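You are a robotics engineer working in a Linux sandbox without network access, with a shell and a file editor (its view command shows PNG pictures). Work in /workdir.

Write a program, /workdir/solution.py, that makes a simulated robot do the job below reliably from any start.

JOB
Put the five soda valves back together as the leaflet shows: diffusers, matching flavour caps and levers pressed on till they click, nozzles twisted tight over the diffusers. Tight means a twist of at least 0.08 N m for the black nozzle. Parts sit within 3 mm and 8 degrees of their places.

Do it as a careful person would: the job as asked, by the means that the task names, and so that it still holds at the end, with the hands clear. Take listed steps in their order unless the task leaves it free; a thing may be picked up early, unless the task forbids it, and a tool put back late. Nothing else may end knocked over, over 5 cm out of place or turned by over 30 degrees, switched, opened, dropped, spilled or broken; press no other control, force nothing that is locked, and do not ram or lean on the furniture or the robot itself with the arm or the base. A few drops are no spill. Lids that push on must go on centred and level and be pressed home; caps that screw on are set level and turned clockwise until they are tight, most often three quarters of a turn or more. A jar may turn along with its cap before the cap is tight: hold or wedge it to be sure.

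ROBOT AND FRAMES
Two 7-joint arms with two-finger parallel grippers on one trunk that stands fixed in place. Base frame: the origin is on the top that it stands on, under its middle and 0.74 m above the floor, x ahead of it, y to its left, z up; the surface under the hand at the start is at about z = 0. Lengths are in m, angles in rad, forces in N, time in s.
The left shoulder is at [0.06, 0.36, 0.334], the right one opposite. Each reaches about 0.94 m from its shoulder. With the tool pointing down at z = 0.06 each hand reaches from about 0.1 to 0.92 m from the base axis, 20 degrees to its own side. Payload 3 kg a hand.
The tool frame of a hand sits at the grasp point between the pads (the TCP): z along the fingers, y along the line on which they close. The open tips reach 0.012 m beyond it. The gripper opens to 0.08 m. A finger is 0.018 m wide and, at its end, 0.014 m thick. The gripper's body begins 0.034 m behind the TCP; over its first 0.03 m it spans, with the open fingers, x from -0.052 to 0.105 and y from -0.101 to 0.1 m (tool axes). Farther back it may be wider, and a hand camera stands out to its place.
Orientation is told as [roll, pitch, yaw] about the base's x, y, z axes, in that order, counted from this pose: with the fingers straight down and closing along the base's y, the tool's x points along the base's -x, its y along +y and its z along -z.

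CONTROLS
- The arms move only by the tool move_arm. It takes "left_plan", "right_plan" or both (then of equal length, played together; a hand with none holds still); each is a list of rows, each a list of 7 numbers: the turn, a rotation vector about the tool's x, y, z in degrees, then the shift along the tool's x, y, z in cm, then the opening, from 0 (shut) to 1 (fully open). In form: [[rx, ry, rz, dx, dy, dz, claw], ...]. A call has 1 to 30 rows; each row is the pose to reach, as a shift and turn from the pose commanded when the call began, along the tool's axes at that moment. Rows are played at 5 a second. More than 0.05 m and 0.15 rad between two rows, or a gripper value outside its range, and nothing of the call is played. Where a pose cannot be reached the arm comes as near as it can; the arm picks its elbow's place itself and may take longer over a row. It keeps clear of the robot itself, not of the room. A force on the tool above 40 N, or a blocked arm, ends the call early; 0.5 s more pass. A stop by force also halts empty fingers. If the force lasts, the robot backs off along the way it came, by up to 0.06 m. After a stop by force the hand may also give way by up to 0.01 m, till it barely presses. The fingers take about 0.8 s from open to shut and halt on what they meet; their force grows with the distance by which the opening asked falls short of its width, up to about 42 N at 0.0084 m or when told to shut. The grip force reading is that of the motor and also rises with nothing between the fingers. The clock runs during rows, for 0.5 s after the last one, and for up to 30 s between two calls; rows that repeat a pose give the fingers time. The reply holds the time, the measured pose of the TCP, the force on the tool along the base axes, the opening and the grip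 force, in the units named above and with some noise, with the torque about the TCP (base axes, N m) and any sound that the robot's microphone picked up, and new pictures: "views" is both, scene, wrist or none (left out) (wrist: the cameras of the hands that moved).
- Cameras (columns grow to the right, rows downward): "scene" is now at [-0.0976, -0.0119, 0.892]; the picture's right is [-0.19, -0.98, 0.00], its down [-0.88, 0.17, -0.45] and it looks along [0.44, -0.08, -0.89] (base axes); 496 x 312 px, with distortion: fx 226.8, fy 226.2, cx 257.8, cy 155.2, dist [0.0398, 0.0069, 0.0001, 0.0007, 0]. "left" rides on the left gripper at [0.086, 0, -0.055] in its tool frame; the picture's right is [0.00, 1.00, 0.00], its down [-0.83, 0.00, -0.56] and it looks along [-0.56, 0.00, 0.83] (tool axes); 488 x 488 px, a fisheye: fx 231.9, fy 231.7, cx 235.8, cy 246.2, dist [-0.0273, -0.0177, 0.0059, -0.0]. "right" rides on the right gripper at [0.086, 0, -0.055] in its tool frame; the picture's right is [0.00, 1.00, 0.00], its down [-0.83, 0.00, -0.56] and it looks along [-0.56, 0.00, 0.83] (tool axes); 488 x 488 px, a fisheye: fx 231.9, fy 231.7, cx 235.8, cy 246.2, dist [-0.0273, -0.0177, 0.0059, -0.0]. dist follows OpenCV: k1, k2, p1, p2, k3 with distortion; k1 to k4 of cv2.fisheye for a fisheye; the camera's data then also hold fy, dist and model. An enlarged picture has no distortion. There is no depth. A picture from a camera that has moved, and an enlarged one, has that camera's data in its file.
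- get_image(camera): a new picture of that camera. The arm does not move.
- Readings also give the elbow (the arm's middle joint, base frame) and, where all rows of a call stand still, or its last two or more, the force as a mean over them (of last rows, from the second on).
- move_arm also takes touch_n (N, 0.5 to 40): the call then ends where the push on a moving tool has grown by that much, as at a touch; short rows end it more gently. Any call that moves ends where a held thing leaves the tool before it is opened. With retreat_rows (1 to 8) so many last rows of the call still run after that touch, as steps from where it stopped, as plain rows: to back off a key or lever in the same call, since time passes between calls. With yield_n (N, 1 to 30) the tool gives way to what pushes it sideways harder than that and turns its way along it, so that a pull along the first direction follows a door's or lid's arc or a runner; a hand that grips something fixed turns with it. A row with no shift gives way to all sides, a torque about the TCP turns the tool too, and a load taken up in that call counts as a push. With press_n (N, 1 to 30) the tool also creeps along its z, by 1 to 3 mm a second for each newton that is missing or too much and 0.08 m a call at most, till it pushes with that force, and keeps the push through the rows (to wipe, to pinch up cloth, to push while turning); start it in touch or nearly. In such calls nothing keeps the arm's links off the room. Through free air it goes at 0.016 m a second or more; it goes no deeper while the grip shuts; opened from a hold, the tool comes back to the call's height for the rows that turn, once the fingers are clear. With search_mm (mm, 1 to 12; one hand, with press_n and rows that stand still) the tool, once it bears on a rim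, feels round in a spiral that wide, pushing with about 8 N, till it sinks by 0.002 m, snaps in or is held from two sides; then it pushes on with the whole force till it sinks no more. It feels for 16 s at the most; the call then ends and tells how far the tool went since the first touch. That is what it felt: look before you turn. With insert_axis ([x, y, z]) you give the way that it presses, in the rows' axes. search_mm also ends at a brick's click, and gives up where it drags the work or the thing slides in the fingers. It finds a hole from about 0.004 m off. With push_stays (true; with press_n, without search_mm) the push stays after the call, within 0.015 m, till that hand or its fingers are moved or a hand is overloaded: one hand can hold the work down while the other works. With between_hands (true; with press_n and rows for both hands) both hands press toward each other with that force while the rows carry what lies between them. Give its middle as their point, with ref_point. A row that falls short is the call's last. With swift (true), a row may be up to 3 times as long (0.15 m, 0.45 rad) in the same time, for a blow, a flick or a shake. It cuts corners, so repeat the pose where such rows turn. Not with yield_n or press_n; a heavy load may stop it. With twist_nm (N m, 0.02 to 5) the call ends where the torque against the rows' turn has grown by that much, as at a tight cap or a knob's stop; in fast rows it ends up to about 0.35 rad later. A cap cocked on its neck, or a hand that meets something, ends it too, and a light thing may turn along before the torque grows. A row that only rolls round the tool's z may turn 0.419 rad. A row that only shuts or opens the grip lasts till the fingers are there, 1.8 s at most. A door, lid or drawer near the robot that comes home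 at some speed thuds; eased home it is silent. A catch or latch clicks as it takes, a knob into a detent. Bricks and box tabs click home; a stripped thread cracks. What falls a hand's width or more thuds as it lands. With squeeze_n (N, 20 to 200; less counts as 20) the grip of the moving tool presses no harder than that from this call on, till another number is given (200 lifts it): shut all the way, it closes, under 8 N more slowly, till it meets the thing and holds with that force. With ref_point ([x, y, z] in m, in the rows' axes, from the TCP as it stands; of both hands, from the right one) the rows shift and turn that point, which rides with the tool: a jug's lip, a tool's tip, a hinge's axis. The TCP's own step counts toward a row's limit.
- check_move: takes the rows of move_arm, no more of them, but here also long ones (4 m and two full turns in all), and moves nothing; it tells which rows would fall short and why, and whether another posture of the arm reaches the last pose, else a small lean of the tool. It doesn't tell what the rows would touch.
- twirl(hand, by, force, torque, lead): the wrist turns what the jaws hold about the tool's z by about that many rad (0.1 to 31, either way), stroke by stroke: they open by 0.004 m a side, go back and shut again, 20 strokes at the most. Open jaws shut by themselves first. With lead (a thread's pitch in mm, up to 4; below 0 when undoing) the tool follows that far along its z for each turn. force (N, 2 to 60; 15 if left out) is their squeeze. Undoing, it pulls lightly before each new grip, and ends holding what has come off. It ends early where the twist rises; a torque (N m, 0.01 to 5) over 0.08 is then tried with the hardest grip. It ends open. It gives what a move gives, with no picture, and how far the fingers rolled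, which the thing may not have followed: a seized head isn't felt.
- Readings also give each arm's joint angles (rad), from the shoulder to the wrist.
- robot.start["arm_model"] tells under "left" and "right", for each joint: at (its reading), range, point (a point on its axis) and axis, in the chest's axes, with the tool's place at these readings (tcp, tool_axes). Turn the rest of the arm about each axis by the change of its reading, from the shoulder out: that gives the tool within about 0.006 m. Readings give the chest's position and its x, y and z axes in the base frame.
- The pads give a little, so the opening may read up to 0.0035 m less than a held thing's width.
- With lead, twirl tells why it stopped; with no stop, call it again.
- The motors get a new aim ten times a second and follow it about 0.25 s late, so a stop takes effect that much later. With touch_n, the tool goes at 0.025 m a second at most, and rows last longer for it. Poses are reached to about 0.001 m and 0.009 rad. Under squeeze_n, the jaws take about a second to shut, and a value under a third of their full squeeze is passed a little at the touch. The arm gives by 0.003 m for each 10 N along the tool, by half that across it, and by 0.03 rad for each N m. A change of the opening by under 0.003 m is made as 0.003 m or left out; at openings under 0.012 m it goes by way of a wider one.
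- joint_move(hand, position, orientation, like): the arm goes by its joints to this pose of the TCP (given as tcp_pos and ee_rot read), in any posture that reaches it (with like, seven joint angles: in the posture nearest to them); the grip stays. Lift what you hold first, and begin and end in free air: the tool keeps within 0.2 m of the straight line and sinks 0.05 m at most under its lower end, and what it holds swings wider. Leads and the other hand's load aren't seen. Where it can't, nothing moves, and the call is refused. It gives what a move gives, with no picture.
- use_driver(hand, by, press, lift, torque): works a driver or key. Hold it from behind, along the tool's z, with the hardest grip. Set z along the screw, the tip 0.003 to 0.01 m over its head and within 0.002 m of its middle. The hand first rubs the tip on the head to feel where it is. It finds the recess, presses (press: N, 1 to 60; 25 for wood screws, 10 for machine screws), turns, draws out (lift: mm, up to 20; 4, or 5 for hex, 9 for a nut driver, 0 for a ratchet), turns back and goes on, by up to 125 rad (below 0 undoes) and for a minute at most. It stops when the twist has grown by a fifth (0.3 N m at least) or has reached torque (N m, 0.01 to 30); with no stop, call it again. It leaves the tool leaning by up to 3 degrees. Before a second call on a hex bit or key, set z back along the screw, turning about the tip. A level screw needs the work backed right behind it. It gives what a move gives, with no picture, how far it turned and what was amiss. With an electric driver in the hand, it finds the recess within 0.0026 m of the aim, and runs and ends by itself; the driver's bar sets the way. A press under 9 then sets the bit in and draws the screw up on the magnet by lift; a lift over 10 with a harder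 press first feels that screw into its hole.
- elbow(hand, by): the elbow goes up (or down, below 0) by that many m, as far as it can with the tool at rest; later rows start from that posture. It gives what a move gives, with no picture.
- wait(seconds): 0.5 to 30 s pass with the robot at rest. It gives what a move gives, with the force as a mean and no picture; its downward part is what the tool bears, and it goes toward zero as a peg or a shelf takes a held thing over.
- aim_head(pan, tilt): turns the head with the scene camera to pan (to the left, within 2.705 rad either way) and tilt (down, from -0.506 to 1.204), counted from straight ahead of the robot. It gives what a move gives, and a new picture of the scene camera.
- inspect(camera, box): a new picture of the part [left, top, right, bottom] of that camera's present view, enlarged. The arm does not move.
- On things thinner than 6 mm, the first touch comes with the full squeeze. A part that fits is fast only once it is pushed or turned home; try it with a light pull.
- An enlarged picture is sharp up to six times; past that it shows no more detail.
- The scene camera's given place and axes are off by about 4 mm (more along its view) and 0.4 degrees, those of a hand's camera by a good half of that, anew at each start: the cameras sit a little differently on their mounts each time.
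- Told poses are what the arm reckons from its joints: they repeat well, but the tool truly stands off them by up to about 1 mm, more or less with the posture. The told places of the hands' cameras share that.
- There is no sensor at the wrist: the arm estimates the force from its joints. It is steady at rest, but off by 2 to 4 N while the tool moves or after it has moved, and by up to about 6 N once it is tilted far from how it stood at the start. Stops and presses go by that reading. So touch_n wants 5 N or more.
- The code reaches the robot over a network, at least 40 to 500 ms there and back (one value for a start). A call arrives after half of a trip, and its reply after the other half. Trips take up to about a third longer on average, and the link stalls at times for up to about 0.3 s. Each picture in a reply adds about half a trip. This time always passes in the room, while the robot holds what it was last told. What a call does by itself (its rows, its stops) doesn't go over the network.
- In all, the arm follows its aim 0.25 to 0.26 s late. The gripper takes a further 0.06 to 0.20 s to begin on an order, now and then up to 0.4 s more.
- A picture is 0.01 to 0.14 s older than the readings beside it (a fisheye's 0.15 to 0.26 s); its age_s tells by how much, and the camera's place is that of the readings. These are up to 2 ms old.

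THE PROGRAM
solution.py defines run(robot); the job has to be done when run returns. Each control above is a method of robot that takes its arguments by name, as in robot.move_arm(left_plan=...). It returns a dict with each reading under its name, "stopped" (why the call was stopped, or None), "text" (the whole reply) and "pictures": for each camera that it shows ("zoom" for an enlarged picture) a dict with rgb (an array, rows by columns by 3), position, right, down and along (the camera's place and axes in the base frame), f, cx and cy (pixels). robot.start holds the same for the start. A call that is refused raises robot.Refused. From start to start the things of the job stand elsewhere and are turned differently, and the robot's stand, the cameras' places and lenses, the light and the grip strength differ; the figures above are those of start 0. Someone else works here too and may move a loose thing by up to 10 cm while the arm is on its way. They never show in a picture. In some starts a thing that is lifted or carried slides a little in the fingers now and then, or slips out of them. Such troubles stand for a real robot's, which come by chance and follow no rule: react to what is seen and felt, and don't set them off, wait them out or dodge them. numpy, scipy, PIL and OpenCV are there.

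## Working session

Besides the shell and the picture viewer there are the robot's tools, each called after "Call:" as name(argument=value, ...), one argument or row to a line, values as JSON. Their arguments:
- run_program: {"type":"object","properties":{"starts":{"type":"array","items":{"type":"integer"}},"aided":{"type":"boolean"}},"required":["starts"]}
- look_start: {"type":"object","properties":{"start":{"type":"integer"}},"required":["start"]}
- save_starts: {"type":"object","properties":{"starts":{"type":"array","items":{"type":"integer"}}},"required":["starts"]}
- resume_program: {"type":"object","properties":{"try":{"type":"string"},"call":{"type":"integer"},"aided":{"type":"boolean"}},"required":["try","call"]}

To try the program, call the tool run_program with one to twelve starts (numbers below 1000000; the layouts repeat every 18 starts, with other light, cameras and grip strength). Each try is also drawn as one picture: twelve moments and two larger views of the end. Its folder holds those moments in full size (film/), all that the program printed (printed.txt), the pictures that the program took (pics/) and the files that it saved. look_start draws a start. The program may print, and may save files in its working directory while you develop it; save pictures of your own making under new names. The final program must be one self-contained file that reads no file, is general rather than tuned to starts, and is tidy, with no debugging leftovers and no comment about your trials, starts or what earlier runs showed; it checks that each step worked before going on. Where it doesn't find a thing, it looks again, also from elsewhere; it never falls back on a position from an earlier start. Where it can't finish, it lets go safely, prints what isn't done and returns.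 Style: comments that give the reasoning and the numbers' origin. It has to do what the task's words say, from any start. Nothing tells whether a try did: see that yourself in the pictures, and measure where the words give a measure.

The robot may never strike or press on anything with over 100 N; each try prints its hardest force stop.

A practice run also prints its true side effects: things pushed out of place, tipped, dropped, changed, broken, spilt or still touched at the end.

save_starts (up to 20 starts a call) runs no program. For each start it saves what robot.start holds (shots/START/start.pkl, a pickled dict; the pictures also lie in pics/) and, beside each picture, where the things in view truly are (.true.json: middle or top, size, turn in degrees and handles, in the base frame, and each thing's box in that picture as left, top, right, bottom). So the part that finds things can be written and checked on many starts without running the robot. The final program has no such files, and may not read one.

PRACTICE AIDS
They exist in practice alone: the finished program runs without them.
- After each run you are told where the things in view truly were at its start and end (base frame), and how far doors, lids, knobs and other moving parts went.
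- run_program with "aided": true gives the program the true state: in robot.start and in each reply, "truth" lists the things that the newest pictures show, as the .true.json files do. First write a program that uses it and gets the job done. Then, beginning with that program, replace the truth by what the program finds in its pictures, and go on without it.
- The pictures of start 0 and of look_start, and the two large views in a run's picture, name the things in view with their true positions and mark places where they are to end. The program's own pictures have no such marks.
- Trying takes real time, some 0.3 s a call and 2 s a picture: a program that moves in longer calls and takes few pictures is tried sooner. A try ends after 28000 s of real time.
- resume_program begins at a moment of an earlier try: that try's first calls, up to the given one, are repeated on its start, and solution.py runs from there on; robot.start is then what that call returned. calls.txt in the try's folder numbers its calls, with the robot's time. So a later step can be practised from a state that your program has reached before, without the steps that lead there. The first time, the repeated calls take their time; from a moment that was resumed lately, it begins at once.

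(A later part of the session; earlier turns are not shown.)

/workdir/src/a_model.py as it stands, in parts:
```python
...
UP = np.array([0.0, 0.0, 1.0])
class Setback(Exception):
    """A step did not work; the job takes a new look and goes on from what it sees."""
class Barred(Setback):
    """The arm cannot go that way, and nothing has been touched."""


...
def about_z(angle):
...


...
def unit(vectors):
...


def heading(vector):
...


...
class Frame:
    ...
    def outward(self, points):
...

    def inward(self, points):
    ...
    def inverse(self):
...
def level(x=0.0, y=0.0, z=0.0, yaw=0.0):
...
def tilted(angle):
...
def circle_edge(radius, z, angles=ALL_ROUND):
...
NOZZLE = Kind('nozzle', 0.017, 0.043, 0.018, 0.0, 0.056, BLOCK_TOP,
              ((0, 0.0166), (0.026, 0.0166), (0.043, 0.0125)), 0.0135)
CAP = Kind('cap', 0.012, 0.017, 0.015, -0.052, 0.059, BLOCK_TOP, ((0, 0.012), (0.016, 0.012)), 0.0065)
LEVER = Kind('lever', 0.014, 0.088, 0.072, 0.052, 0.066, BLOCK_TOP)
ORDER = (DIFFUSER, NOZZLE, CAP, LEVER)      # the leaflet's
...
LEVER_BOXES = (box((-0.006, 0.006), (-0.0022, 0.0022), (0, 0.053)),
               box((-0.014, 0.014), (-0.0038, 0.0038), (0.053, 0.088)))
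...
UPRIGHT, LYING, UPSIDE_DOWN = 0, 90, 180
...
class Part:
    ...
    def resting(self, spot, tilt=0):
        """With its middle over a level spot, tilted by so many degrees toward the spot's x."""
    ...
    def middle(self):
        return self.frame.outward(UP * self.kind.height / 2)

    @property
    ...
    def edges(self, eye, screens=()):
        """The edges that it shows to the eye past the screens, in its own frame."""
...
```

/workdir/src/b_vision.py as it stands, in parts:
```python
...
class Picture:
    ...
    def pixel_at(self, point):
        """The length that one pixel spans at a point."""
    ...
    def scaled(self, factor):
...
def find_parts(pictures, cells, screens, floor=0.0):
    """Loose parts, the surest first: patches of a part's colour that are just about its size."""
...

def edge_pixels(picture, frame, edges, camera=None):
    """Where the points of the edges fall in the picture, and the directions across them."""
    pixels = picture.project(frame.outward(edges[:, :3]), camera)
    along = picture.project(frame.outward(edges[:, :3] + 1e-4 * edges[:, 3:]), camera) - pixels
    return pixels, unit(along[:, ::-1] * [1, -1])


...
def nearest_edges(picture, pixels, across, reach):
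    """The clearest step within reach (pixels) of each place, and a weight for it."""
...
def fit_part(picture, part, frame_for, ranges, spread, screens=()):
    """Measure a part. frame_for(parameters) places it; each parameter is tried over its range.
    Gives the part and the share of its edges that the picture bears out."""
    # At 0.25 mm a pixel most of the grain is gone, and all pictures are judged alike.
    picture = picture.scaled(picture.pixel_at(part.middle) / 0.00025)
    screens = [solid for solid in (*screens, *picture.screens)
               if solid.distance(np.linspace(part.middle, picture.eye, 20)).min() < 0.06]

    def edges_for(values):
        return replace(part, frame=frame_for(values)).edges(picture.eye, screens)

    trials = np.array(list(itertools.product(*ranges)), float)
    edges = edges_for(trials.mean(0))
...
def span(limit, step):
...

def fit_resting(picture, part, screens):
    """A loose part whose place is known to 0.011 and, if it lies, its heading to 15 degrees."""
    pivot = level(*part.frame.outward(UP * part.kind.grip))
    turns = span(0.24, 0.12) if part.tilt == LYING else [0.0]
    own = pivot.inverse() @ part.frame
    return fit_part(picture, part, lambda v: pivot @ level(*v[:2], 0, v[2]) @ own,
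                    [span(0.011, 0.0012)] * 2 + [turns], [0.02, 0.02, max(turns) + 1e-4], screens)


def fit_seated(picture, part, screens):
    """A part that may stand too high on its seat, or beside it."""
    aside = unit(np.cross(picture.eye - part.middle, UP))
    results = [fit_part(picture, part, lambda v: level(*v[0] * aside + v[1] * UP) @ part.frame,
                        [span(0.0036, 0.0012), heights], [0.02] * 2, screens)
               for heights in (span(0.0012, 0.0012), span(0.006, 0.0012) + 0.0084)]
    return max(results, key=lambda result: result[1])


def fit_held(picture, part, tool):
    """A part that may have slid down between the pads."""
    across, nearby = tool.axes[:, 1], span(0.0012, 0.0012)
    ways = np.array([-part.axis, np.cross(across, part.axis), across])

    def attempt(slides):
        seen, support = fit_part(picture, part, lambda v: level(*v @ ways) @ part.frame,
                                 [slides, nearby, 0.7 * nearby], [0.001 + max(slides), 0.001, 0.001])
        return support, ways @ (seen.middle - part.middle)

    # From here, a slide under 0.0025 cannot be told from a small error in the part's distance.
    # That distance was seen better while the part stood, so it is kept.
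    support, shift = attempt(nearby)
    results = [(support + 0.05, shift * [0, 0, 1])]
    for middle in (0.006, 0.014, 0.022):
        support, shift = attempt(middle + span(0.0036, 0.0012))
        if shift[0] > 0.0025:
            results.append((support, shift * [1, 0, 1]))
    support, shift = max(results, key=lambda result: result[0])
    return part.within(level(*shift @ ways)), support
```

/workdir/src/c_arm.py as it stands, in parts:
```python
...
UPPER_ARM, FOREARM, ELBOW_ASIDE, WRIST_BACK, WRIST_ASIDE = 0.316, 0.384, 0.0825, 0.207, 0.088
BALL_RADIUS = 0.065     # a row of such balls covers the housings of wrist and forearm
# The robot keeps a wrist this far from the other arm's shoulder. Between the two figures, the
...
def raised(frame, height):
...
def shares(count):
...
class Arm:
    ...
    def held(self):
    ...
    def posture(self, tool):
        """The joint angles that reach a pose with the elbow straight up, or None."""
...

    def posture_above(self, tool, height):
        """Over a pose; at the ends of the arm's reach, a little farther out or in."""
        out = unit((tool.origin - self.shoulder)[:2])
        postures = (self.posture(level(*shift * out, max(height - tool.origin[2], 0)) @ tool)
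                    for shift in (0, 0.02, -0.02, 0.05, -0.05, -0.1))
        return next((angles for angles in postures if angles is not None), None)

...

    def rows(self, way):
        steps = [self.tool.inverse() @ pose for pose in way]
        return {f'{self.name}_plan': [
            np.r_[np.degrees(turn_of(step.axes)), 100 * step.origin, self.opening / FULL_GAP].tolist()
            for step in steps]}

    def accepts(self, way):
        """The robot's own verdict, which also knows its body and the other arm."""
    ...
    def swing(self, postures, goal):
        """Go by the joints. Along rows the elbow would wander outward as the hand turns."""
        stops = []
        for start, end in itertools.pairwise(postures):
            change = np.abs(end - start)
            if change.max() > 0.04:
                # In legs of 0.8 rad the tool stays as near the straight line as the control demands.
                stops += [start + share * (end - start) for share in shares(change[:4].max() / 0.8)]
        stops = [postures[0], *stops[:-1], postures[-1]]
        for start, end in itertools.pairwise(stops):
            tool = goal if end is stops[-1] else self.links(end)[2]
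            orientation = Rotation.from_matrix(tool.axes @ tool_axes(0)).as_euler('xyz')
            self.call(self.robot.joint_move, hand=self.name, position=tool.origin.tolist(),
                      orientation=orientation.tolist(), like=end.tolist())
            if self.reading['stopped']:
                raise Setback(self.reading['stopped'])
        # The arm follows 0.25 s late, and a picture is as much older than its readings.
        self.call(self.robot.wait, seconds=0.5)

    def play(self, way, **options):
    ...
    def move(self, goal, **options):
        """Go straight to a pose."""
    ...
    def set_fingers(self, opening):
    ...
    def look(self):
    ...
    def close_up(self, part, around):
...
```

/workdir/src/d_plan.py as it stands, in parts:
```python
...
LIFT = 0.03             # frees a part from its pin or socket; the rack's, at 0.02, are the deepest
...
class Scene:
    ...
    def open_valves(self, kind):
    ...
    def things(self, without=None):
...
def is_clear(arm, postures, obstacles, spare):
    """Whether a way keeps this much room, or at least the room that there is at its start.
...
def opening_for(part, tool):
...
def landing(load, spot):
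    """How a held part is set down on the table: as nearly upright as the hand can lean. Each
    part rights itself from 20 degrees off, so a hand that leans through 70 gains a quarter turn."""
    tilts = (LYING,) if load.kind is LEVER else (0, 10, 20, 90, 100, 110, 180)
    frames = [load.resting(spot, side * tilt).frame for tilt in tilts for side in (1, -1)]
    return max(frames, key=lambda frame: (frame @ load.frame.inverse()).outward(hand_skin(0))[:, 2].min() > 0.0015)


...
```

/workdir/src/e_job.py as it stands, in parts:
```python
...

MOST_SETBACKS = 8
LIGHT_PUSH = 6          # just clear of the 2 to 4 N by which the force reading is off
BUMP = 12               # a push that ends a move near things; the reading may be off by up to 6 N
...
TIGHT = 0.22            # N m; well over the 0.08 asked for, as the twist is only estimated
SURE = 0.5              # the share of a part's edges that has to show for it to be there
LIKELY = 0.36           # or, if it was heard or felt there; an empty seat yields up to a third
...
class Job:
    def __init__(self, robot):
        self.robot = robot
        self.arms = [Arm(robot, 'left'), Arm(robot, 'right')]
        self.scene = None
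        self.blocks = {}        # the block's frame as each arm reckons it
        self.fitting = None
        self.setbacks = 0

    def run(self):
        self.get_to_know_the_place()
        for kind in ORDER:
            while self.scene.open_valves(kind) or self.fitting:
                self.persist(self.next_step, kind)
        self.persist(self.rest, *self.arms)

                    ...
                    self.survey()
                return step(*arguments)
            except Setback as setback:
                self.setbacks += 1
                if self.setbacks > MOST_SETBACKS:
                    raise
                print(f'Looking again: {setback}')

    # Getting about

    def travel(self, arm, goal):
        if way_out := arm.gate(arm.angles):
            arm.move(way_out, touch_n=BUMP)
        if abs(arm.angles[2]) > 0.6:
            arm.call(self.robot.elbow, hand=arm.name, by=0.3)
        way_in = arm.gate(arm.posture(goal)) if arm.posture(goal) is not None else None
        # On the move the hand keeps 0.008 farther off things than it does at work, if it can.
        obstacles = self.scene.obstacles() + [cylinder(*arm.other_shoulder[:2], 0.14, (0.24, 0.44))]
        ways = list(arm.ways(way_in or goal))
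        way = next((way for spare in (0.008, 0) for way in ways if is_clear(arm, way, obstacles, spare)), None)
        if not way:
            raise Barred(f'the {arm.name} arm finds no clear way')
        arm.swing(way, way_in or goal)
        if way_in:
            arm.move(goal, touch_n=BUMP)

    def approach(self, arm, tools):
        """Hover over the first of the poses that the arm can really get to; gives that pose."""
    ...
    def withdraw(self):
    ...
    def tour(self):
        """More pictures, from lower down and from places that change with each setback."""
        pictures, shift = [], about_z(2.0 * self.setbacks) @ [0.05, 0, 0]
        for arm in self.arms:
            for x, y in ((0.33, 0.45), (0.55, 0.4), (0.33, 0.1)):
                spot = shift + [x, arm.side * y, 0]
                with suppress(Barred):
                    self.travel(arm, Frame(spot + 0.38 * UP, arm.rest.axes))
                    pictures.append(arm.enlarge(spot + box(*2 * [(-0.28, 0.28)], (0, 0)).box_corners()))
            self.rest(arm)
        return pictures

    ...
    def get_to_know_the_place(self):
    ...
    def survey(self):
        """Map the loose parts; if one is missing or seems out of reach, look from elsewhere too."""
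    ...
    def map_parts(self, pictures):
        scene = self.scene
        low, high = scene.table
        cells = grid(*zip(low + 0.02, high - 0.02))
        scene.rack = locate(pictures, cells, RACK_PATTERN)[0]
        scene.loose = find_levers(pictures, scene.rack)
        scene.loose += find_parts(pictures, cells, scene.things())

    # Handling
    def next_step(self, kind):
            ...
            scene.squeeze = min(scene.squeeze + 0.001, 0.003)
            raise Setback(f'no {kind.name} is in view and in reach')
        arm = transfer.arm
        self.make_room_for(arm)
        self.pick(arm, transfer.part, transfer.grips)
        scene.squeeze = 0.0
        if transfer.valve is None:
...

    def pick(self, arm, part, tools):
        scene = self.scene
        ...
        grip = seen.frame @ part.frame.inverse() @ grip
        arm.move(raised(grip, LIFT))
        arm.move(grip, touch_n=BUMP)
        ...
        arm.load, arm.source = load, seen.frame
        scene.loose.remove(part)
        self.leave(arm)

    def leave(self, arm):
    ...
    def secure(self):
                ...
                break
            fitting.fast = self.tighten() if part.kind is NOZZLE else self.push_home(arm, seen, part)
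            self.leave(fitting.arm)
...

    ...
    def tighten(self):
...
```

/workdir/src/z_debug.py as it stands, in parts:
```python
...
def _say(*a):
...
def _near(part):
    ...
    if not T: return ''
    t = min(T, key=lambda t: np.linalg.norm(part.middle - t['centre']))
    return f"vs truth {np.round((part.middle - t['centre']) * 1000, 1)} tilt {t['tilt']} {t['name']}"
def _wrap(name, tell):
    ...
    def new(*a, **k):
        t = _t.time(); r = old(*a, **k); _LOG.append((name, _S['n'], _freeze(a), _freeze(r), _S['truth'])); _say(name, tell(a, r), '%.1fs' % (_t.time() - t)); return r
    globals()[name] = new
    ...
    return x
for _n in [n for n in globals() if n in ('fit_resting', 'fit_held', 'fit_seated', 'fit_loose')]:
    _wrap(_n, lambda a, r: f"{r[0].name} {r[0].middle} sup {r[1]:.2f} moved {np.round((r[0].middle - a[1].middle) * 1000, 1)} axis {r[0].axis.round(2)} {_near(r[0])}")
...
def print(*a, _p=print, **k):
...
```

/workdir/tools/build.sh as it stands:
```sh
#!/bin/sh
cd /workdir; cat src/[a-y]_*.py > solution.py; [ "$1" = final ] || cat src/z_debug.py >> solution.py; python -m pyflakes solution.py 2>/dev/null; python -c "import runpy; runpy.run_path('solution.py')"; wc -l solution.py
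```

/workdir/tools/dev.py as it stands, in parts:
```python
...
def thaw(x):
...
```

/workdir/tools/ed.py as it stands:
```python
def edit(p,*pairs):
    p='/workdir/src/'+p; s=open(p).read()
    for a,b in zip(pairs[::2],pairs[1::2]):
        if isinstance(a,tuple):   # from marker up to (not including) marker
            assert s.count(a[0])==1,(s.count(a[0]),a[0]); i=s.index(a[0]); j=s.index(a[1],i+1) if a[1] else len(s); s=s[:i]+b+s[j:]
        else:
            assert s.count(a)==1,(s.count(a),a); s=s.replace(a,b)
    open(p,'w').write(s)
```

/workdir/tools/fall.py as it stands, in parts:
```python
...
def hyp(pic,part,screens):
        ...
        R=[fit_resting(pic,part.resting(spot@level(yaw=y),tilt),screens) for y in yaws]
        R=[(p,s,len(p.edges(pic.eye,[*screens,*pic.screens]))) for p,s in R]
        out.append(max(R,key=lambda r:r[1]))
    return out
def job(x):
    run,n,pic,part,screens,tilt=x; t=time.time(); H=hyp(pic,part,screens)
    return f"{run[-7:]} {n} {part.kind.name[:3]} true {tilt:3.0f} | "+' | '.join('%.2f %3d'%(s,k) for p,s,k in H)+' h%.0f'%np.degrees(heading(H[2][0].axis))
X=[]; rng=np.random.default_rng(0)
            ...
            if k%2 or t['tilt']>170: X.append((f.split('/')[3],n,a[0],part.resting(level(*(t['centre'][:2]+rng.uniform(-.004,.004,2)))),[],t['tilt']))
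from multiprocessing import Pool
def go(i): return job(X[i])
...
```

View /tmp/a.png

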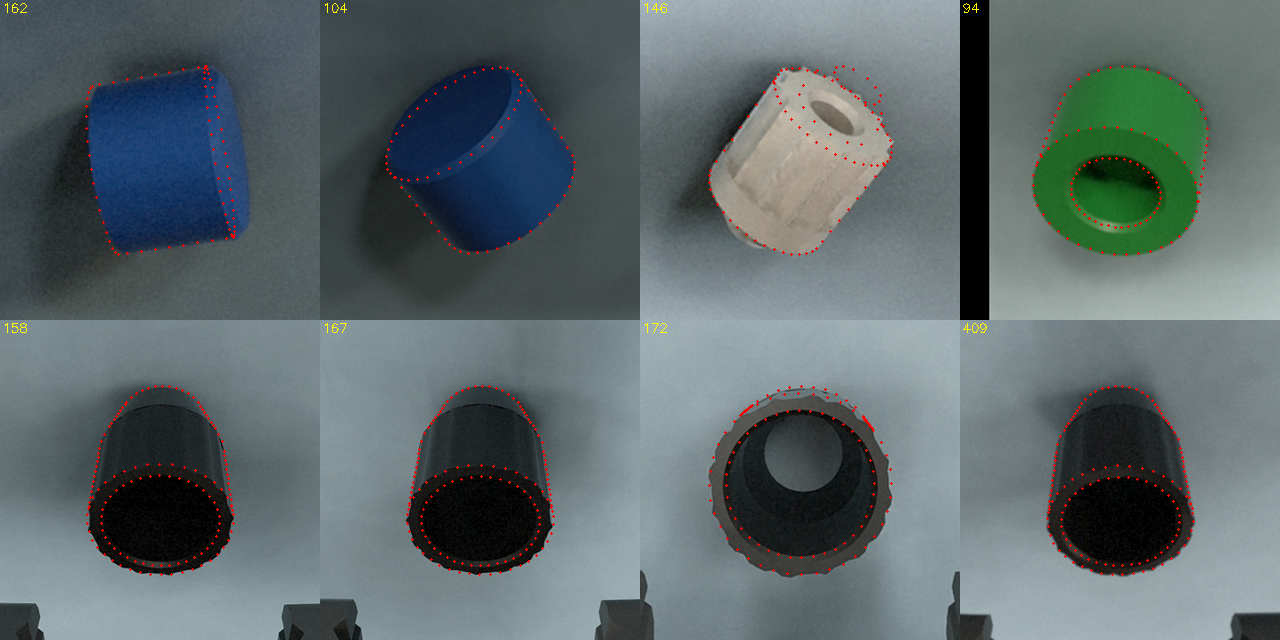

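```bash
cd /workdir/tools && python3 - <<'E'
from ed import edit
edit('a_model.py','(0.016, 0.012)), 0.0065)','(0.016, 0.012)), 0.007)')
edit('b_vision.py',
'''def fit_seated(''','''def likeness(picture, part):
    """Tells ways of resting apart. Most of a wrong outline runs through plain table or plain
    part; where two outlines are alike, the bore in the foot decides."""
    picture = picture.scaled(picture.pixel_at(part.middle) / FINE_PIXEL)
    tones = cv2.GaussianBlur(picture.tones, (0, 0), 1.5)
    steepness = np.sqrt(np.square(np.gradient(tones, axis=(0, 1))).sum((0, 3)))
    pixels, _ = edge_pixels(picture, part.frame, part.edges(picture.eye))
    outline = cv2.polylines(np.zeros(steepness.shape, np.uint8), [cv2.convexHull(pixels.round().astype(np.int32))], True, 1)
    score = np.log(cv2.mean(steepness, outline)[0] + 1e-6)
    if part.frame.inward(picture.eye)[2] < -0.02:
        bore = edge_pixels(picture, part.frame, circle_edge(part.kind.bore, 0))
        score += 0.5 * (nearest_edges(picture, *bore, 3)[1].mean() - 0.3)
    return score


def fit_seated(''',
'''    # At 0.25 mm a pixel most of the grain is gone, and all pictures are judged alike.
    picture = picture.scaled(picture.pixel_at(part.middle) / 0.00025)''','''    picture = picture.scaled(picture.pixel_at(part.middle) / FINE_PIXEL)''',
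'''def edge_pixels(''','''FINE_PIXEL = 0.00025    # at this scale most of the grain is gone, and all close-ups are judged alike


def edge_pixels(''')
E
cd /workdir; python3 - <<'E'
s=open('tools/fall.py').read()
s=s.replace("R=[(p,s,len(p.edges(pic.eye,[*screens,*pic.screens]))) for p,s in R]","R=[(p,s,likeness(pic,p)) for p,s in R]").replace("key=lambda r:r[1]","key=lambda r:r[2]").replace("'%.2f %3d'%(s,k)","'%.2f %5.2f'%(s,k-H[0][2])")
s=s.replace("from multiprocessing import Pool","""else:
  for f in sorted(glob.glob('/workdir/runs/02[134]*/log.pkl')):
    for name,n,a,r,T in pickle.load(open(f,'rb')):
        if name=='fit_standing' and r[1]>0.6 and a[1][1][1]!='lever': X.append((f.split('/')[3],n,a,r))
  def job(x):
    run,n,a,r=x; pic,part,_,screens=thaw(a); p,s=thaw(r); q,s2=fit_resting(pic,p.resting(level(*p.middle[:2]),180),screens)
    return f"{likeness(pic,q)-likeness(pic,p):.2f} {run} {n} {part.name} {s:.2f} {s2:.2f}"
from multiprocessing import Pool""")
open('tools/fall.py','w').write(s)
E
export OMP_NUM_THREADS=1; python3 tools/fall.py staged; python3 tools/fall.py normal > /tmp/n.txt; wc -l /tmp/n.txt; for k in diffuser nozzle cap; do grep $k /tmp/n.txt | sort -g | tail -4; done
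```

```text
_start0 162 cap true  85 | 0.55  0.00 | 0.46 -0.53 | 0.64  0.57 h102
_start0 170 cap true  85 | 0.47  0.00 | 0.51 -0.06 | 0.67  0.74 h103
_start1 104 cap true  85 | 0.40  0.00 | 0.33  0.26 | 0.59  0.60 h-149
_start1 112 cap true  85 | 0.37  0.00 | 0.32  0.05 | 0.54  0.55 h-154
_start1 146 dif true  90 | 0.51  0.00 | 0.54  0.34 | 0.70  1.44 h-32
_start1 156 dif true  90 | 0.54  0.00 | 0.56 -0.07 | 0.74  0.60 h-32
start11 94 cap true 180 | 0.93  0.00 | 0.77  0.26 | 0.64 -0.14 h152
start11 98 cap true 180 | 0.86  0.00 | 0.72  0.29 | 0.39 -0.51 h-158
start11 102 cap true 180 | 0.60  0.00 | 0.58  0.13 | 0.35 -0.50 h-76
start11 108 cap true 180 | 0.93  0.00 | 0.73  0.28 | 0.41 -0.31 h-44
start11 178 noz true  90 | 0.47  0.00 | 0.44 -0.31 | 0.83  0.94 h-105
start11 186 noz true  90 | 0.36  0.00 | 0.36 -0.64 | 0.82  1.21 h-105
_start2 114 noz true  90 | 0.41  0.00 | 0.47 -0.02 | 0.80  1.43 h-150
_start2 123 noz true  90 | 0.49  0.00 | 0.41  0.13 | 0.92  1.26 h-150
_start2 158 noz true 180 | 0.55  0.00 | 0.64  1.12 | 0.49  0.43 h-166
_start2 162 noz true 180 | 0.52  0.00 | 0.62  1.56 | 0.52  0.71 h-136
_start2 167 noz true 180 | 0.55  0.00 | 0.58  1.33 | 0.57  0.77 h90
_start2 172 noz true 180 | 0.53  0.00 | 0.56  1.10 | 0.36  0.09 h106
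_start8 102 noz true  90 | 0.42  0.00 | 0.39 -0.54 | 0.83  1.18 h-106
_start8 110 noz true  90 | 0.41  0.00 | 0.41  0.08 | 0.80  1.29 h-106
_start4 409 noz true 180 | 0.55  0.00 | 0.64  0.82 | 0.59  0.02 h-107
_start4 464 noz true 180 | 0.55  0.00 | 0.64  0.88 | 0.49  0.15 h-166
start21 420 noz true  90 | 0.44  0.00 | 0.41  0.17 | 0.90  1.83 h5
start21 497 noz true  90 | 0.44  0.00 | 0.41  0.14 | 0.91  1.80 h5
start21 572 noz true  90 | 0.42  0.00 | 0.39  0.22 | 0.89  1.96 h5
start21 649 noz true  90 | 0.42  0.00 | 0.42  0.26 | 0.89  1.60 h5
305 /tmp/n.txt
-0.01 021_start33 128 white diffuser 0.90 0.62
0.04 024_start21 184 white diffuser 0.94 0.79
0.06 021_start25 155 white diffuser 0.82 0.63
0.24 021_start25 78 white diffuser 0.82 0.61
-0.39 023_start27 316 black nozzle 0.93 0.41
-0.39 024_start31 285 black nozzle 0.82 0.56
-0.38 024_start35 385 black nozzle 0.88 0.44
-0.36 023_start48 271 black nozzle 0.88 0.43
-0.08 023_start24 502 red cap 0.99 0.56
-0.07 023_start41 460 red cap 1.00 0.61
-0.07 023_start41 492 red cap 0.94 0.75
0.00 024_start31 440 green cap 0.89 0.80
```

```bash
cd /workdir/tools && python3 - <<'E'
from ed import edit
edit('a_model.py',
'''"""The arm cannot go that way, and nothing has been touched."""''','''"""A step cannot be done as planned, but nothing has been upset."""''',
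'''        return self.frame.outward(UP * self.kind.height / 2)
''','''        """Of its bulk, which for a lever is the paddle."""
        return self.frame.outward(LEVER_BOXES[1].frame.origin if self.kind is LEVER else UP * self.kind.height / 2)
''')
edit('b_vision.py',
('''def fit_resting(''','''def likeness'''),
'''def fit_resting(picture, part, screens):
    """A loose part whose place is known to 0.011 and, if it lies, its heading to 15 degrees."""
    pivot = level(*part.middle)
    own, turns = pivot.inverse() @ part.frame, span(0.24, 0.12) if part.tilt == LYING else [0.0]
    return fit_part(picture, part, lambda v: pivot @ level(*v[:2], 0, v[2]) @ own,
                    [span(0.011, 0.0012)] * 2 + [turns], [0.02, 0.02, max(turns) + 1e-4], screens)


''',
'''def fit_seated(''','''def fit_fallen(picture, part, screens):
    """A loose part that may rest in any way. The way that was expected gets the benefit of doubt."""
    spot = level(*part.middle[:2], part.bottom, heading(part.axis))
    guesses = [part.resting(spot @ level(yaw=yaw), LYING) for yaw in np.radians(np.arange(0, 360, 30))]
    if part.kind is LEVER:
        return max((fit_resting(picture, guess, screens) for guess in guesses), key=lambda result: result[1])
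    guesses += [part.resting(spot, UPRIGHT), part.resting(spot, UPSIDE_DOWN)]
    return max((fit_resting(picture, guess, screens) for guess in guesses),
               key=lambda result: likeness(picture, result[0]) + 0.05 * result[0].axis @ part.axis)


def fit_seated(''',
'''    ways = np.array([-part.axis, np.cross(across, part.axis), across])''','''    ways = np.array([-UP, np.cross(across, UP), across])''')
edit('c_arm.py',
('''    def posture_above(''','''    def rows('''),
'''    def posture_above(self, tool, height, drift):
        """Over a pose, and by the drift toward the open lane between the trunk and the leaflet;
        at the ends of the arm's reach, a little farther out or in."""
        x, _, z = tool.origin
        tool = level(np.clip(OPEN_LANE - x, -drift, drift), 0, max(height - z, 0)) @ tool
        out = unit((tool.origin - self.shoulder)[:2])
        postures = (self.posture(level(*shift * out) @ tool) for shift in (0, 0.02, -0.02, 0.05, -0.05, -0.1))
        return next((angles for angles in postures if angles is not None), None)

    def ways(self, goal):
        """Lists of postures that lead up, across and down to a pose, the lowest way first. The
        hand turns on the way across or, where there is no room for that, before or after it."""
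        end = self.posture(goal)
        for drift, height in itertools.product((0.0, 0.1), (0.0, 0.13, 0.17, 0.24, 0.33, 0.42)):
            up, down = (self.posture_above(tool, height, drift) for tool in (self.tool, goal))
            if all(angles is not None for angles in (up, down, end)):
                for turn in (up, np.r_[up[:6], down[6]], np.r_[down[:6], up[6]]):
                    yield height, [self.angles, up, turn, down, end]

''',
'''BALL_RADIUS =''','''OPEN_LANE = 0.35        # the x that is equally far from the shoulders and the leaflet
BALL_RADIUS =''',
'shares(change[:4].max() / 0.8)','shares(change[:6].max() / 0.8)')
edit('d_plan.py',
'(0, 10, 20, 90, 100, 110, 180)','(0, 10, 20, 90, 100, 180)',
'''    """How a held part is set down on the table: as nearly upright as the hand can lean. Each
    part rights itself from 20 degrees off, so a hand that leans through 70 gains a quarter turn."""''',
'''    """How a held part is set down on the table: as nearly upright as the hand can lean. The last
    10 or 20 degrees of a quarter turn may be left to the part's own weight."""''')
edit('e_job.py',
'MOST_SETBACKS = 8\n','''MOST_TRIES = 8          # of one step
MOST_STEPS = 30         # for the five parts of a kind; a fallen one takes up to six more
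''',
'''SURE = 0.5 ''','''PLAIN = 0.7             # the share of its edges that an upright part shows at the least
SURE = 0.5 ''',
('''        self.setbacks = 0''','''    # Getting about'''),
'''        self.tours = 0
        self.upset = False      # whether a part may have fallen over

    def run(self):
        self.get_to_know_the_place()
        for kind in ORDER:
            for _ in range(MOST_STEPS):
                if not self.scene.open_valves(kind) and not self.fitting:
                    break
                self.persist(self.next_step, kind)
            else:
                raise Setback(f'no headway with the {kind.name}s')
        self.persist(self.rest, *self.arms)

    def persist(self, step, *arguments):
        """After a setback the hands are taken out of the way, and the step begins with a new look."""
        for tries in range(1, MOST_TRIES + 1):
            try:
                if tries > 1:
                    self.withdraw()
                    self.survey()
                step(*arguments)
                return
            except Setback as setback:
                if tries == MOST_TRIES:
                    raise
                self.upset |= not isinstance(setback, Barred)
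                print(f'Looking again: {setback}')

''',
('''        ways = list(arm.ways(''','''        if way_in:
'''),
'''        refused = set()
        for height, way in ((height, way) for spare in (0.008, 0) for height, way in arm.ways(way_in or goal)
                            if height not in refused and is_clear(arm, way, obstacles, spare)):
            with suppress(Barred):
                arm.swing(way, way_in or goal)
                break
            refused.add(height)
        else:
            raise Barred(f'the {arm.name} arm finds no clear way')
''',
'''from places that change with each setback."""
        pictures, shift = [], about_z(2.0 * self.setbacks)''','''from other places each time."""
        self.tours += 1
        pictures, shift = [], about_z(2.0 * self.tours)''',
'''        scene.loose += find_parts(pictures, cells, scene.things())
''','''        for part in find_parts(pictures, cells, scene.things()):
            if part.kind is NOZZLE and not scene.open_valves(NOZZLE):
                part = replace(part, kind=LEVER).resting(part.frame, LYING)     # no other black thing is left
            scene.loose.append(part)
''',
"raise Setback(f'no {kind.name} is in view","raise Barred(f'no {kind.name} is in view",
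'''        self.pick(arm, transfer.part, transfer.grips)
''','''        if not self.pick(arm, transfer.part, transfer.grips):
            return
''',
('''    def pick(self''','''        arm.move(raised(grip, LIFT))'''),
'''    def examine(self, arm, part):
        """Put the map right by a close look at a loose part; gives the part as it really rests."""
        scene, screens = self.scene, self.scene.things(without=part)
        in_rack = part.kind is LEVER and part.tilt == UPRIGHT
        # A lever that lies may point any way.
        picture = arm.close_up(part, 0.065 if part.kind is LEVER and not in_rack else 0.013)
        seen, support = fit_resting(picture, part, screens)
        if not in_rack and (self.upset or LIKELY < support < PLAIN):
            seen, support = fit_fallen(picture, part, screens)
        if support < SURE:
            scene.doubted.append(part)
            raise Barred(f'the {part.name} is not where it was')
        scene.loose[scene.loose.index(part)] = seen
        return seen

    def pick(self, arm, part, tools):
        """Tells whether the part is in the hand; if not, it rests otherwise than was planned for."""
        arm.set_fingers(opening_for(part, tools[0]))
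        grip = self.approach(arm, tools)
        seen = self.examine(arm, part)
        if np.linalg.norm(seen.axis - part.axis) > 0.1 or np.linalg.norm(seen.middle - part.middle) > 0.007:
            return False
        turn = heading(seen.axis) - heading(part.axis) if part.tilt == LYING else 0.0
        grip = level(*seen.middle, turn) @ level(*-part.middle) @ grip
        if not arm.accepts([raised(grip, LIFT), grip]):
            return False
''',
'''        scene.loose.remove(part)
        self.leave(arm)
''','''        self.scene.loose.remove(seen)
        self.leave(arm)
        return True
''',
'''            fitting.fast = self.tighten() if''','''            fitting.fast |= self.tighten() if''')
edit('z_debug.py','''    t = min(T, key=lambda t: np.linalg.norm(part.middle - t['centre']))
    return f"vs truth {np.round((part.middle - t''','''    mid = part.frame.outward(UP * part.kind.height / 2); t = min(T, key=lambda t: np.linalg.norm(mid - t['centre']))
    return f"vs truth {np.round((mid - t''',
"'fit_loose'","'fit_fallen'",
"        t = _t.time(); r = old(*a, **k); _LOG","        if _S.get('in'): return old(*a, **k)\n        t = _t.time(); _S['in'] = name == 'fit_fallen'; r = old(*a, **k); _S['in'] = False; _LOG")
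E
cat > /workdir/tools/drop.py <<'E'

# practice only: let parts fall on their way
_carry = Job.carry
def _dropping(self, arm, target):
    rng = _S.setdefault('rng', np.random.default_rng(int(abs(self.robot.start['pictures']['left']['f']) * 1e4)))
    left = _S.setdefault('drops', dict(DROPS)); k = arm.load.kind.name
    if not (left.get(k) and target.origin[2] > 0.045 and arm.held.tilt == 0):
        return _carry(self, arm, target)
    left[k] -= 1; u = rng.uniform()
    if u < OVER_BLOCK:
        _carry(self, arm, target); arm.move(level(*rng.uniform(-.04, .04, 2)) @ arm.tool)
    else:
        way = unit((target.origin - arm.tool.origin) * [1, 1, 0])
        arm.move(raised(arm.tool, 0.06))
        with suppress(Setback):
            if k == 'lever': way = np.array([-2., -0.3, 0])
            arm.move(level(*way * rng.uniform(0.04, .06)) @ arm.tool @ tilted(rng.uniform(0.15, .5)))
    arm.opening = 0.05; load, arm.load = arm.load, None; arm.play([arm.tool]); arm.load = load
    _say('DROPPED', k, arm.tool.origin); arm.set_fingers(0.0); arm.set_fingers(0.0)
Job.carry = _dropping
E
cd /workdir; tools/build.sh; (echo "DROPS={'nozzle':5}; OVER_BLOCK=0.35; ORDER_RUN=2"; cat tools/drop.py) >> solution.py; sed -i 's/^        for kind in ORDER:$/        for kind in ORDER[:ORDER_RUN]:/' solution.py; grep -c ORDER_RUN solution.py
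```

```text
1823 solution.py
2
```

Call:
run_program(
  starts=[0,1,2,28,11],
  aided=true,
)

```text
start 0: the program ran to its end; ended at 1404 s after 729 calls; force stops 0; side effects: valve nozzle1 is still touched; picture: runs/027_start0/film.png
truly, at the start (base frame, m): white diffuser middle [0.347, 0.097, 0.011], turned -175.0 degrees; white diffuser middle [0.278, -0.041, 0.011], turned -128.0 degrees; white diffuser middle [0.594, 0.296, 0.011], turned 70.0 degrees; white diffuser middle [0.493, -0.026, 0.011], turned 111.0 degrees; white diffuser middle [0.472, 0.039, 0.011], turned -174.0 degrees; black nozzle middle [0.39, 0.275, 0.022], turned -32.0 degrees; black nozzle middle [0.264, 0.014, 0.022], turned -69.0 degrees; black nozzle middle [0.32, 0.166, 0.022], turned -40.0 degrees; black nozzle middle [0.17, 0.027, 0.022], turned 72.0 degrees; black nozzle middle [0.484, -0.176, 0.022], turned 136.0 degrees; brown flavour cap middle [0.272, -0.472, 0.009], turned -142.0 degrees; orange flavour cap middle [0.512, -0.323, 0.009], turned 150.0 degrees; blue flavour cap middle [0.342, -0.353, 0.009], turned -178.0 degrees; green flavour cap middle [0.247, -0.219, 0.009], turned 23.0 degrees; red flavour cap middle [0.365, -0.476, 0.009], turned 130.0 degrees; cup lever middle [0.425, -0.405, 0.05], turned -90.0 degrees
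truly, at the end (base frame, m): white diffuser middle [0.365, -0.266, 0.067], turned -85.0 degrees; white diffuser middle [0.365, -0.198, 0.067], turned -127.0 degrees; white diffuser middle [0.365, 0.006, 0.067], turned 72.0 degrees; white diffuser middle [0.365, -0.062, 0.067], turned 112.0 degrees; white diffuser middle [0.365, -0.13, 0.067], turned -171.0 degrees; black nozzle middle [0.337, -0.041, 0.066], turned 76.0 degrees; black nozzle middle [0.308, -0.33, 0.614], turned 5.0 degrees; black nozzle middle [0.365, 0.006, 0.072], turned 102.0 degrees; black nozzle middle [0.365, -0.266, 0.072], turned -7.0 degrees; brown flavour cap middle [0.272, -0.472, 0.009], turned -142.0 degrees; orange flavour cap middle [0.51, -0.322, 0.009], turned 149.0 degrees; blue flavour cap middle [0.342, -0.353, 0.009], turned -178.0 degrees; green flavour cap middle [0.247, -0.219, 0.009], turned 23.0 degrees; red flavour cap middle [0.365, -0.476, 0.009], turned 130.0 degrees; cup lever middle [0.425, -0.405, 0.05], turned -90.0 degrees; cup lever middle [0.425, -0.465, 0.05], turned -90.0 degrees
Looking again: the black nozzle slipped out of the fingers
Looking again: the black nozzle slipped out of the fingers
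Looking again: the black nozzle slipped out of the fingers
Looking again: the black nozzle slipped out of the fingers
Looking again: the black nozzle slipped out of the fingers
Looking again: the fingers missed the black nozzle
Looking again: no nozzle is in view and in reach
Looking again: stopped in row 1 (right hand): the force on the tool changed by as much as was asked; the commanded pose now lies on the row's line, as far along as the tool got
Looking again: no nozzle is in view and in reach
Looking again: no nozzle is in view and in reach
Looking again: stopped in row 1 (right hand): the force on the tool changed by as much as was asked; the commanded pose now lies on the row's line, as far along as the tool got
Looking again: no nozzle is in view and in reach
Not finished: no nozzle is in view and in reach
calls 729 clock 1403.7 real 1941

start 1: the program ran to its end; ended at 1645 s after 823 calls; force stops 0; side effects: none; picture: runs/027_start1/film.png
truly, at the start (base frame, m): white diffuser middle [0.568, 0.264, 0.011], turned 174.0 degrees; white diffuser middle [0.5, -0.109, 0.011], turned 43.0 degrees; white diffuser middle [0.558, 0.136, 0.011], turned 57.0 degrees; white diffuser middle [0.278, -0.017, 0.011], turned 146.0 degrees; black nozzle middle [0.507, 0.206, 0.022], turned 32.0 degrees; black nozzle middle [0.274, 0.314, 0.022], turned -63.0 degrees; black nozzle middle [0.392, 0.092, 0.022], turned 75.0 degrees; black nozzle middle [0.609, 0.331, 0.022], turned -108.0 degrees; black nozzle middle [0.137, -0.05, 0.022], turned 38.0 degrees; brown flavour cap middle [0.495, -0.171, 0.009], turned 146.0 degrees; orange flavour cap middle [0.327, -0.453, 0.009], turned -121.0 degrees; blue flavour cap middle [0.271,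 -0.452, 0.009], turned 57.0 degrees; green flavour cap middle [0.14, -0.149, 0.009], turned -121.0 degrees; red flavour cap middle [0.249, -0.174, 0.009], turned -78.0 degrees; cup lever middle [0.425, -0.405, 0.05], turned -90.0 degrees; cup lever middle [0.425, -0.465, 0.05], turned -90.0 degrees
truly, at the end (base frame, m): white diffuser middle [0.365, 0.006, 0.067], turned 154.0 degrees; white diffuser middle [0.365, -0.062, 0.067], turned -165.0 degrees; white diffuser middle [0.365, -0.266, 0.067], turned 55.0 degrees; white diffuser middle [0.365, -0.13, 0.067], turned 152.0 degrees; white diffuser middle [0.365, -0.198, 0.067], turned 146.0 degrees; black nozzle middle [0.391, -0.062, 0.067], turned -178.0 degrees; black nozzle middle [0.365, -0.266, 0.072], turned 64.0 degrees; black nozzle middle [0.365, 0.006, 0.072], turned -23.0 degrees; black nozzle middle [0.365, -0.13, 0.072], turned -5.0 degrees; black nozzle middle [-0.019, -0.111, 0.017], turned 110.0 degrees; brown flavour cap middle [0.495, -0.171, 0.009], turned 146.0 degrees; orange flavour cap middle [0.327, -0.453, 0.009], turned -121.0 degrees; blue flavour cap middle [0.271, -0.452, 0.009], turned 57.0 degrees; green flavour cap middle [0.14, -0.149, 0.009], turned -121.0 degrees; red flavour cap middle [0.249, -0.174, 0.009], turned -78.0 degrees; cup lever middle [0.425, -0.405, 0.05], turned -90.0 degrees
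Looking again: the black nozzle slipped out of the fingers
Looking again: the black nozzle slipped out of the fingers
Looking again: the black nozzle slipped out of the fingers
Looking again: the black nozzle slipped out of the fingers
Looking again: the black nozzle slipped out of the fingers
Looking again: the black nozzle is not where it was
Looking again: no nozzle is in view and in reach
Looking again: no nozzle is in view and in reach
Looking again: no nozzle is in view and in reach
Looking again: no nozzle is in view and in reach
Looking again: no nozzle is in view and in reach
Looking again: no nozzle is in view and in reach
Looking again: no nozzle is in view and in reach
Not finished: no nozzle is in view and in reach
calls 823 clock 1644.5 real 2043

start 2: the program ran to its end; ended at 1187 s after 710 calls; force stops 0; side effects: none; picture: runs/027_start2/film.png
truly, at the start (base frame, m): white diffuser middle [0.506, 0.412, 0.011], turned 57.0 degrees; white diffuser middle [0.21, 0.555, 0.011], turned -111.0 degrees; white diffuser middle [0.186, 0.122, 0.011], turned 153.0 degrees; white diffuser middle [0.221, 0.484, 0.011], turned -46.0 degrees; white diffuser middle [0.562, 0.479, 0.011], turned -135.0 degrees; black nozzle middle [0.525, 0.563, 0.022], turned 44.0 degrees; black nozzle middle [0.445, 0.321, 0.022], turned 105.0 degrees; black nozzle middle [0.166, 0.217, 0.022], turned -142.0 degrees; black nozzle middle [0.382, 0.402, 0.022], turned -19.0 degrees; black nozzle middle [0.416, 0.254, 0.022], turned 29.0 degrees; brown flavour cap middle [0.435, -0.044, 0.009], turned 72.0 degrees; orange flavour cap middle [0.413, -0.349, 0.009], turned -40.0 degrees; blue flavour cap middle [0.125, -0.219, 0.009], turned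 -131.0 degrees; green flavour cap middle [0.287, -0.234, 0.009], turned -19.0 degrees; red flavour cap middle [0.444, 0.056, 0.009], turned 17.0 degrees; cup lever middle [0.375, -0.155, 0.05], turned -90.0 degrees
truly, at the end (base frame, m): white diffuser middle [0.315, 0.12, 0.067], turned 67.0 degrees; white diffuser middle [0.315, 0.188, 0.067], turned -130.0 degrees; white diffuser middle [0.315, 0.256, 0.067], turned 157.0 degrees; white diffuser middle [0.315, 0.052, 0.067], turned -46.0 degrees; white diffuser middle [0.315, -0.016, 0.067], turned -95.0 degrees; black nozzle middle [0.281, 0.01, 0.072], turned 74.0 degrees; black nozzle middle [0.443, 0.322, 0.022], turned 106.0 degrees; black nozzle middle [0.483, -0.048, 0.017], turned -148.0 degrees; black nozzle middle [0.351, 0.371, 0.022], turned -19.0 degrees; black nozzle middle [0.475, 0.313, 0.017], turned 160.0 degrees; brown flavour cap middle [0.435, -0.039, 0.009], turned 74.0 degrees; orange flavour cap middle [0.413, -0.349, 0.009], turned -40.0 degrees; blue flavour cap middle [0.125, -0.219, 0.009], turned -131.0 degrees; green flavour cap middle [0.287, -0.234, 0.009], turned -19.0 degrees; red flavour cap middle [0.444, 0.056, 0.009], turned 17.0 degrees; cup lever middle [0.375, -0.155, 0.05], turned -90.0 degrees
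Looking again: the white diffuser is not where it was
Looking again: the black nozzle slipped out of the fingers
Looking again: the black nozzle is not where it was
Looking again: the black nozzle slipped out of the fingers
Looking again: the left arm does not get there
Looking again: the left arm does not get there
Looking again: the right arm does not get there
Looking again: the black nozzle slipped out of the fingers
Looking again: the black nozzle is not where it was
Looking again: the black nozzle is not where it was
Looking again: the black nozzle is not where it was
Looking again: the black nozzle slipped out of the fingers
Looking again: the black nozzle is not where it was
Looking again: the black nozzle is not where it was
Not finished: the black nozzle slipped out of the fingers
calls 710 clock 1186.7 real 1466

start 28: the program ran to its end; ended at 1858 s after 940 calls; force stops 0; side effects: none; picture: runs/027_start28/film.png
truly, at the start (base frame, m): white diffuser middle [0.294, 0.441, 0.011], turned -16.0 degrees; white diffuser middle [0.472, 0.543, 0.011], turned 139.0 degrees; white diffuser middle [0.249, 0.308, 0.011], turned 72.0 degrees; white diffuser middle [0.234, 0.216, 0.011], turned 45.0 degrees; white diffuser middle [0.546, 0.152, 0.011], turned -118.0 degrees; black nozzle middle [0.334, 0.496, 0.022], turned -29.0 degrees; black nozzle middle [0.492, 0.041, 0.022], turned 107.0 degrees; black nozzle middle [0.214, 0.382, 0.022], turned 0.0 degrees; black nozzle middle [0.506, 0.285, 0.022], turned -113.0 degrees; black nozzle middle [0.576, 0.444, 0.022], turned -15.0 degrees; brown flavour cap middle [0.497, -0.022, 0.009], turned 7.0 degrees; orange flavour cap middle [0.359, -0.217, 0.009], turned -12.0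 degrees; blue flavour cap middle [0.243, -0.341, 0.009], turned -127.0 degrees; green flavour cap middle [0.213, -0.262, 0.009], turned 36.0 degrees; red flavour cap middle [0.486, -0.378, 0.009], turned 26.0 degrees; cup lever middle [0.425, -0.205, 0.05], turned -90.0 degrees
truly, at the end (base frame, m): white diffuser middle [0.365, 0.002, 0.067], turned 118.0 degrees; white diffuser middle [0.365, 0.206, 0.067], turned 139.0 degrees; white diffuser middle [0.365, 0.07, 0.067], turned 121.0 degrees; white diffuser middle [0.365, -0.066, 0.067], turned 68.0 degrees; white diffuser middle [0.365, 0.138, 0.067], turned -119.0 degrees; black nozzle middle [0.319, -0.044, 0.072], turned -60.0 degrees; black nozzle middle [0.365, -0.066, 0.072], turned -101.0 degrees; black nozzle middle [0.365, 0.138, 0.072], turned 36.0 degrees; black nozzle middle [0.365, 0.206, 0.072], turned -55.0 degrees; black nozzle middle [0.365, 0.07, 0.072], turned 177.0 degrees; brown flavour cap middle [0.497, -0.022, 0.009], turned 7.0 degrees; orange flavour cap middle [0.357, -0.217, 0.009], turned -13.0 degrees; blue flavour cap middle [0.243, -0.341, 0.009], turned -127.0 degrees; green flavour cap middle [0.213, -0.262, 0.009], turned 36.0 degrees; red flavour cap middle [0.486, -0.378, 0.009], turned 26.0 degrees; cup lever middle [0.425, -0.205, 0.05], turned -90.0 degrees
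Looking again: the black nozzle slipped out of the fingers
Looking again: the black nozzle slipped out of the fingers
Looking again: the black nozzle slipped out of the fingers
Looking again: the black nozzle slipped out of the fingers
Looking again: the black nozzle slipped out of the fingers
Looking again: the black nozzle is not where it was
Looking again: no nozzle is in view and in reach
Looking again: no nozzle is in view and in reach
Looking again: no nozzle is in view and in reach
Looking again: no nozzle is in view and in reach
Looking again: no nozzle is in view and in reach
Looking again: no nozzle is in view and in reach
Looking again: no nozzle is in view and in reach
Not finished: no nozzle is in view and in reach
calls 940 clock 1857.6 real 1955

start 11: the program ran to its end; ended at 2883 s after 1248 calls; force stops 0; side effects: none; picture: runs/027_start11/film.png
truly, at the start (base frame, m): white diffuser middle [0.385, 0.278, 0.011], turned 155.0 degrees; white diffuser middle [0.259, 0.275, 0.011], turned 110.0 degrees; white diffuser middle [0.303, 0.547, 0.011], turned 126.0 degrees; white diffuser middle [0.21, 0.281, 0.011], turned -116.0 degrees; white diffuser middle [0.506, 0.113, 0.011], turned -95.0 degrees; black nozzle middle [0.408, 0.37, 0.022], turned 156.0 degrees; black nozzle middle [0.23, 0.427, 0.022], turned -78.0 degrees; black nozzle middle [0.565, 0.465, 0.022], turned -160.0 degrees; black nozzle middle [0.48, 0.282, 0.022], turned 88.0 degrees; black nozzle middle [0.504, 0.027, 0.022], turned 137.0 degrees; brown flavour cap middle [0.498, -0.083, 0.009], turned -147.0 degrees; orange flavour cap middle [0.116, -0.179, 0.009], turned -9.0 degrees; blue flavour cap middle [0.369, -0.148, 0.009], turned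 -98.0 degrees; green flavour cap middle [0.24, -0.095, 0.009], turned 54.0 degrees; red flavour cap middle [0.541, -0.256, 0.009], turned 112.0 degrees; cup lever middle [0.425, -0.205, 0.05], turned -90.0 degrees
truly, at the end (base frame, m): white diffuser middle [0.365, 0.07, 0.067], turned -116.0 degrees; white diffuser middle [0.365, 0.138, 0.067], turned 119.0 degrees; white diffuser middle [0.365, 0.206, 0.067], turned 125.0 degrees; white diffuser middle [0.365, 0.002, 0.067], turned -126.0 degrees; white diffuser middle [0.365, -0.066, 0.067], turned -115.0 degrees; black nozzle middle [0.365, -0.066, 0.072], turned -14.0 degrees; black nozzle middle [0.365, 0.07, 0.072], turned 121.0 degrees; black nozzle middle [0.365, 0.138, 0.072], turned -162.0 degrees; black nozzle middle [0.399, 0.096, 0.066], turned -31.0 degrees; black nozzle middle [0.365, 0.206, 0.072], turned 29.0 degrees; brown flavour cap middle [0.64, -0.434, 0.009], turned -167.0 degrees; orange flavour cap middle [0.116, -0.179, 0.009], turned -9.0 degrees; blue flavour cap middle [0.369, -0.148, 0.009], turned -98.0 degrees; green flavour cap middle [0.24, -0.095, 0.009], turned 54.0 degrees; red flavour cap middle [0.541, -0.256, 0.009], turned 112.0 degrees; cup lever middle [0.425, -0.205, 0.05], turned -90.0 degrees
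Looking again: the black nozzle slipped out of the fingers
Looking again: the black nozzle slipped out of the fingers
Looking again: the black nozzle is not where it was
Looking again: the black nozzle slipped out of the fingers
Looking again: the black nozzle is not where it was
Looking again: the black nozzle is not where it was
Looking again: the black nozzle slipped out of the fingers
Looking again: the black nozzle slipped out of the fingers
Looking again: no nozzle is in view and in reach
Looking again: no nozzle is in view and in reach
Looking again: no nozzle is in view and in reach
Looking again: no nozzle is in view and in reach
Looking again: no nozzle is in view and in reach
Looking again: no nozzle is in view and in reach
Looking again: no nozzle is in view and in reach
Looking again: no nozzle is in view and in reach
Not finished: no nozzle is in view and in reach
calls 1248 clock 2883.0 real 4034
```

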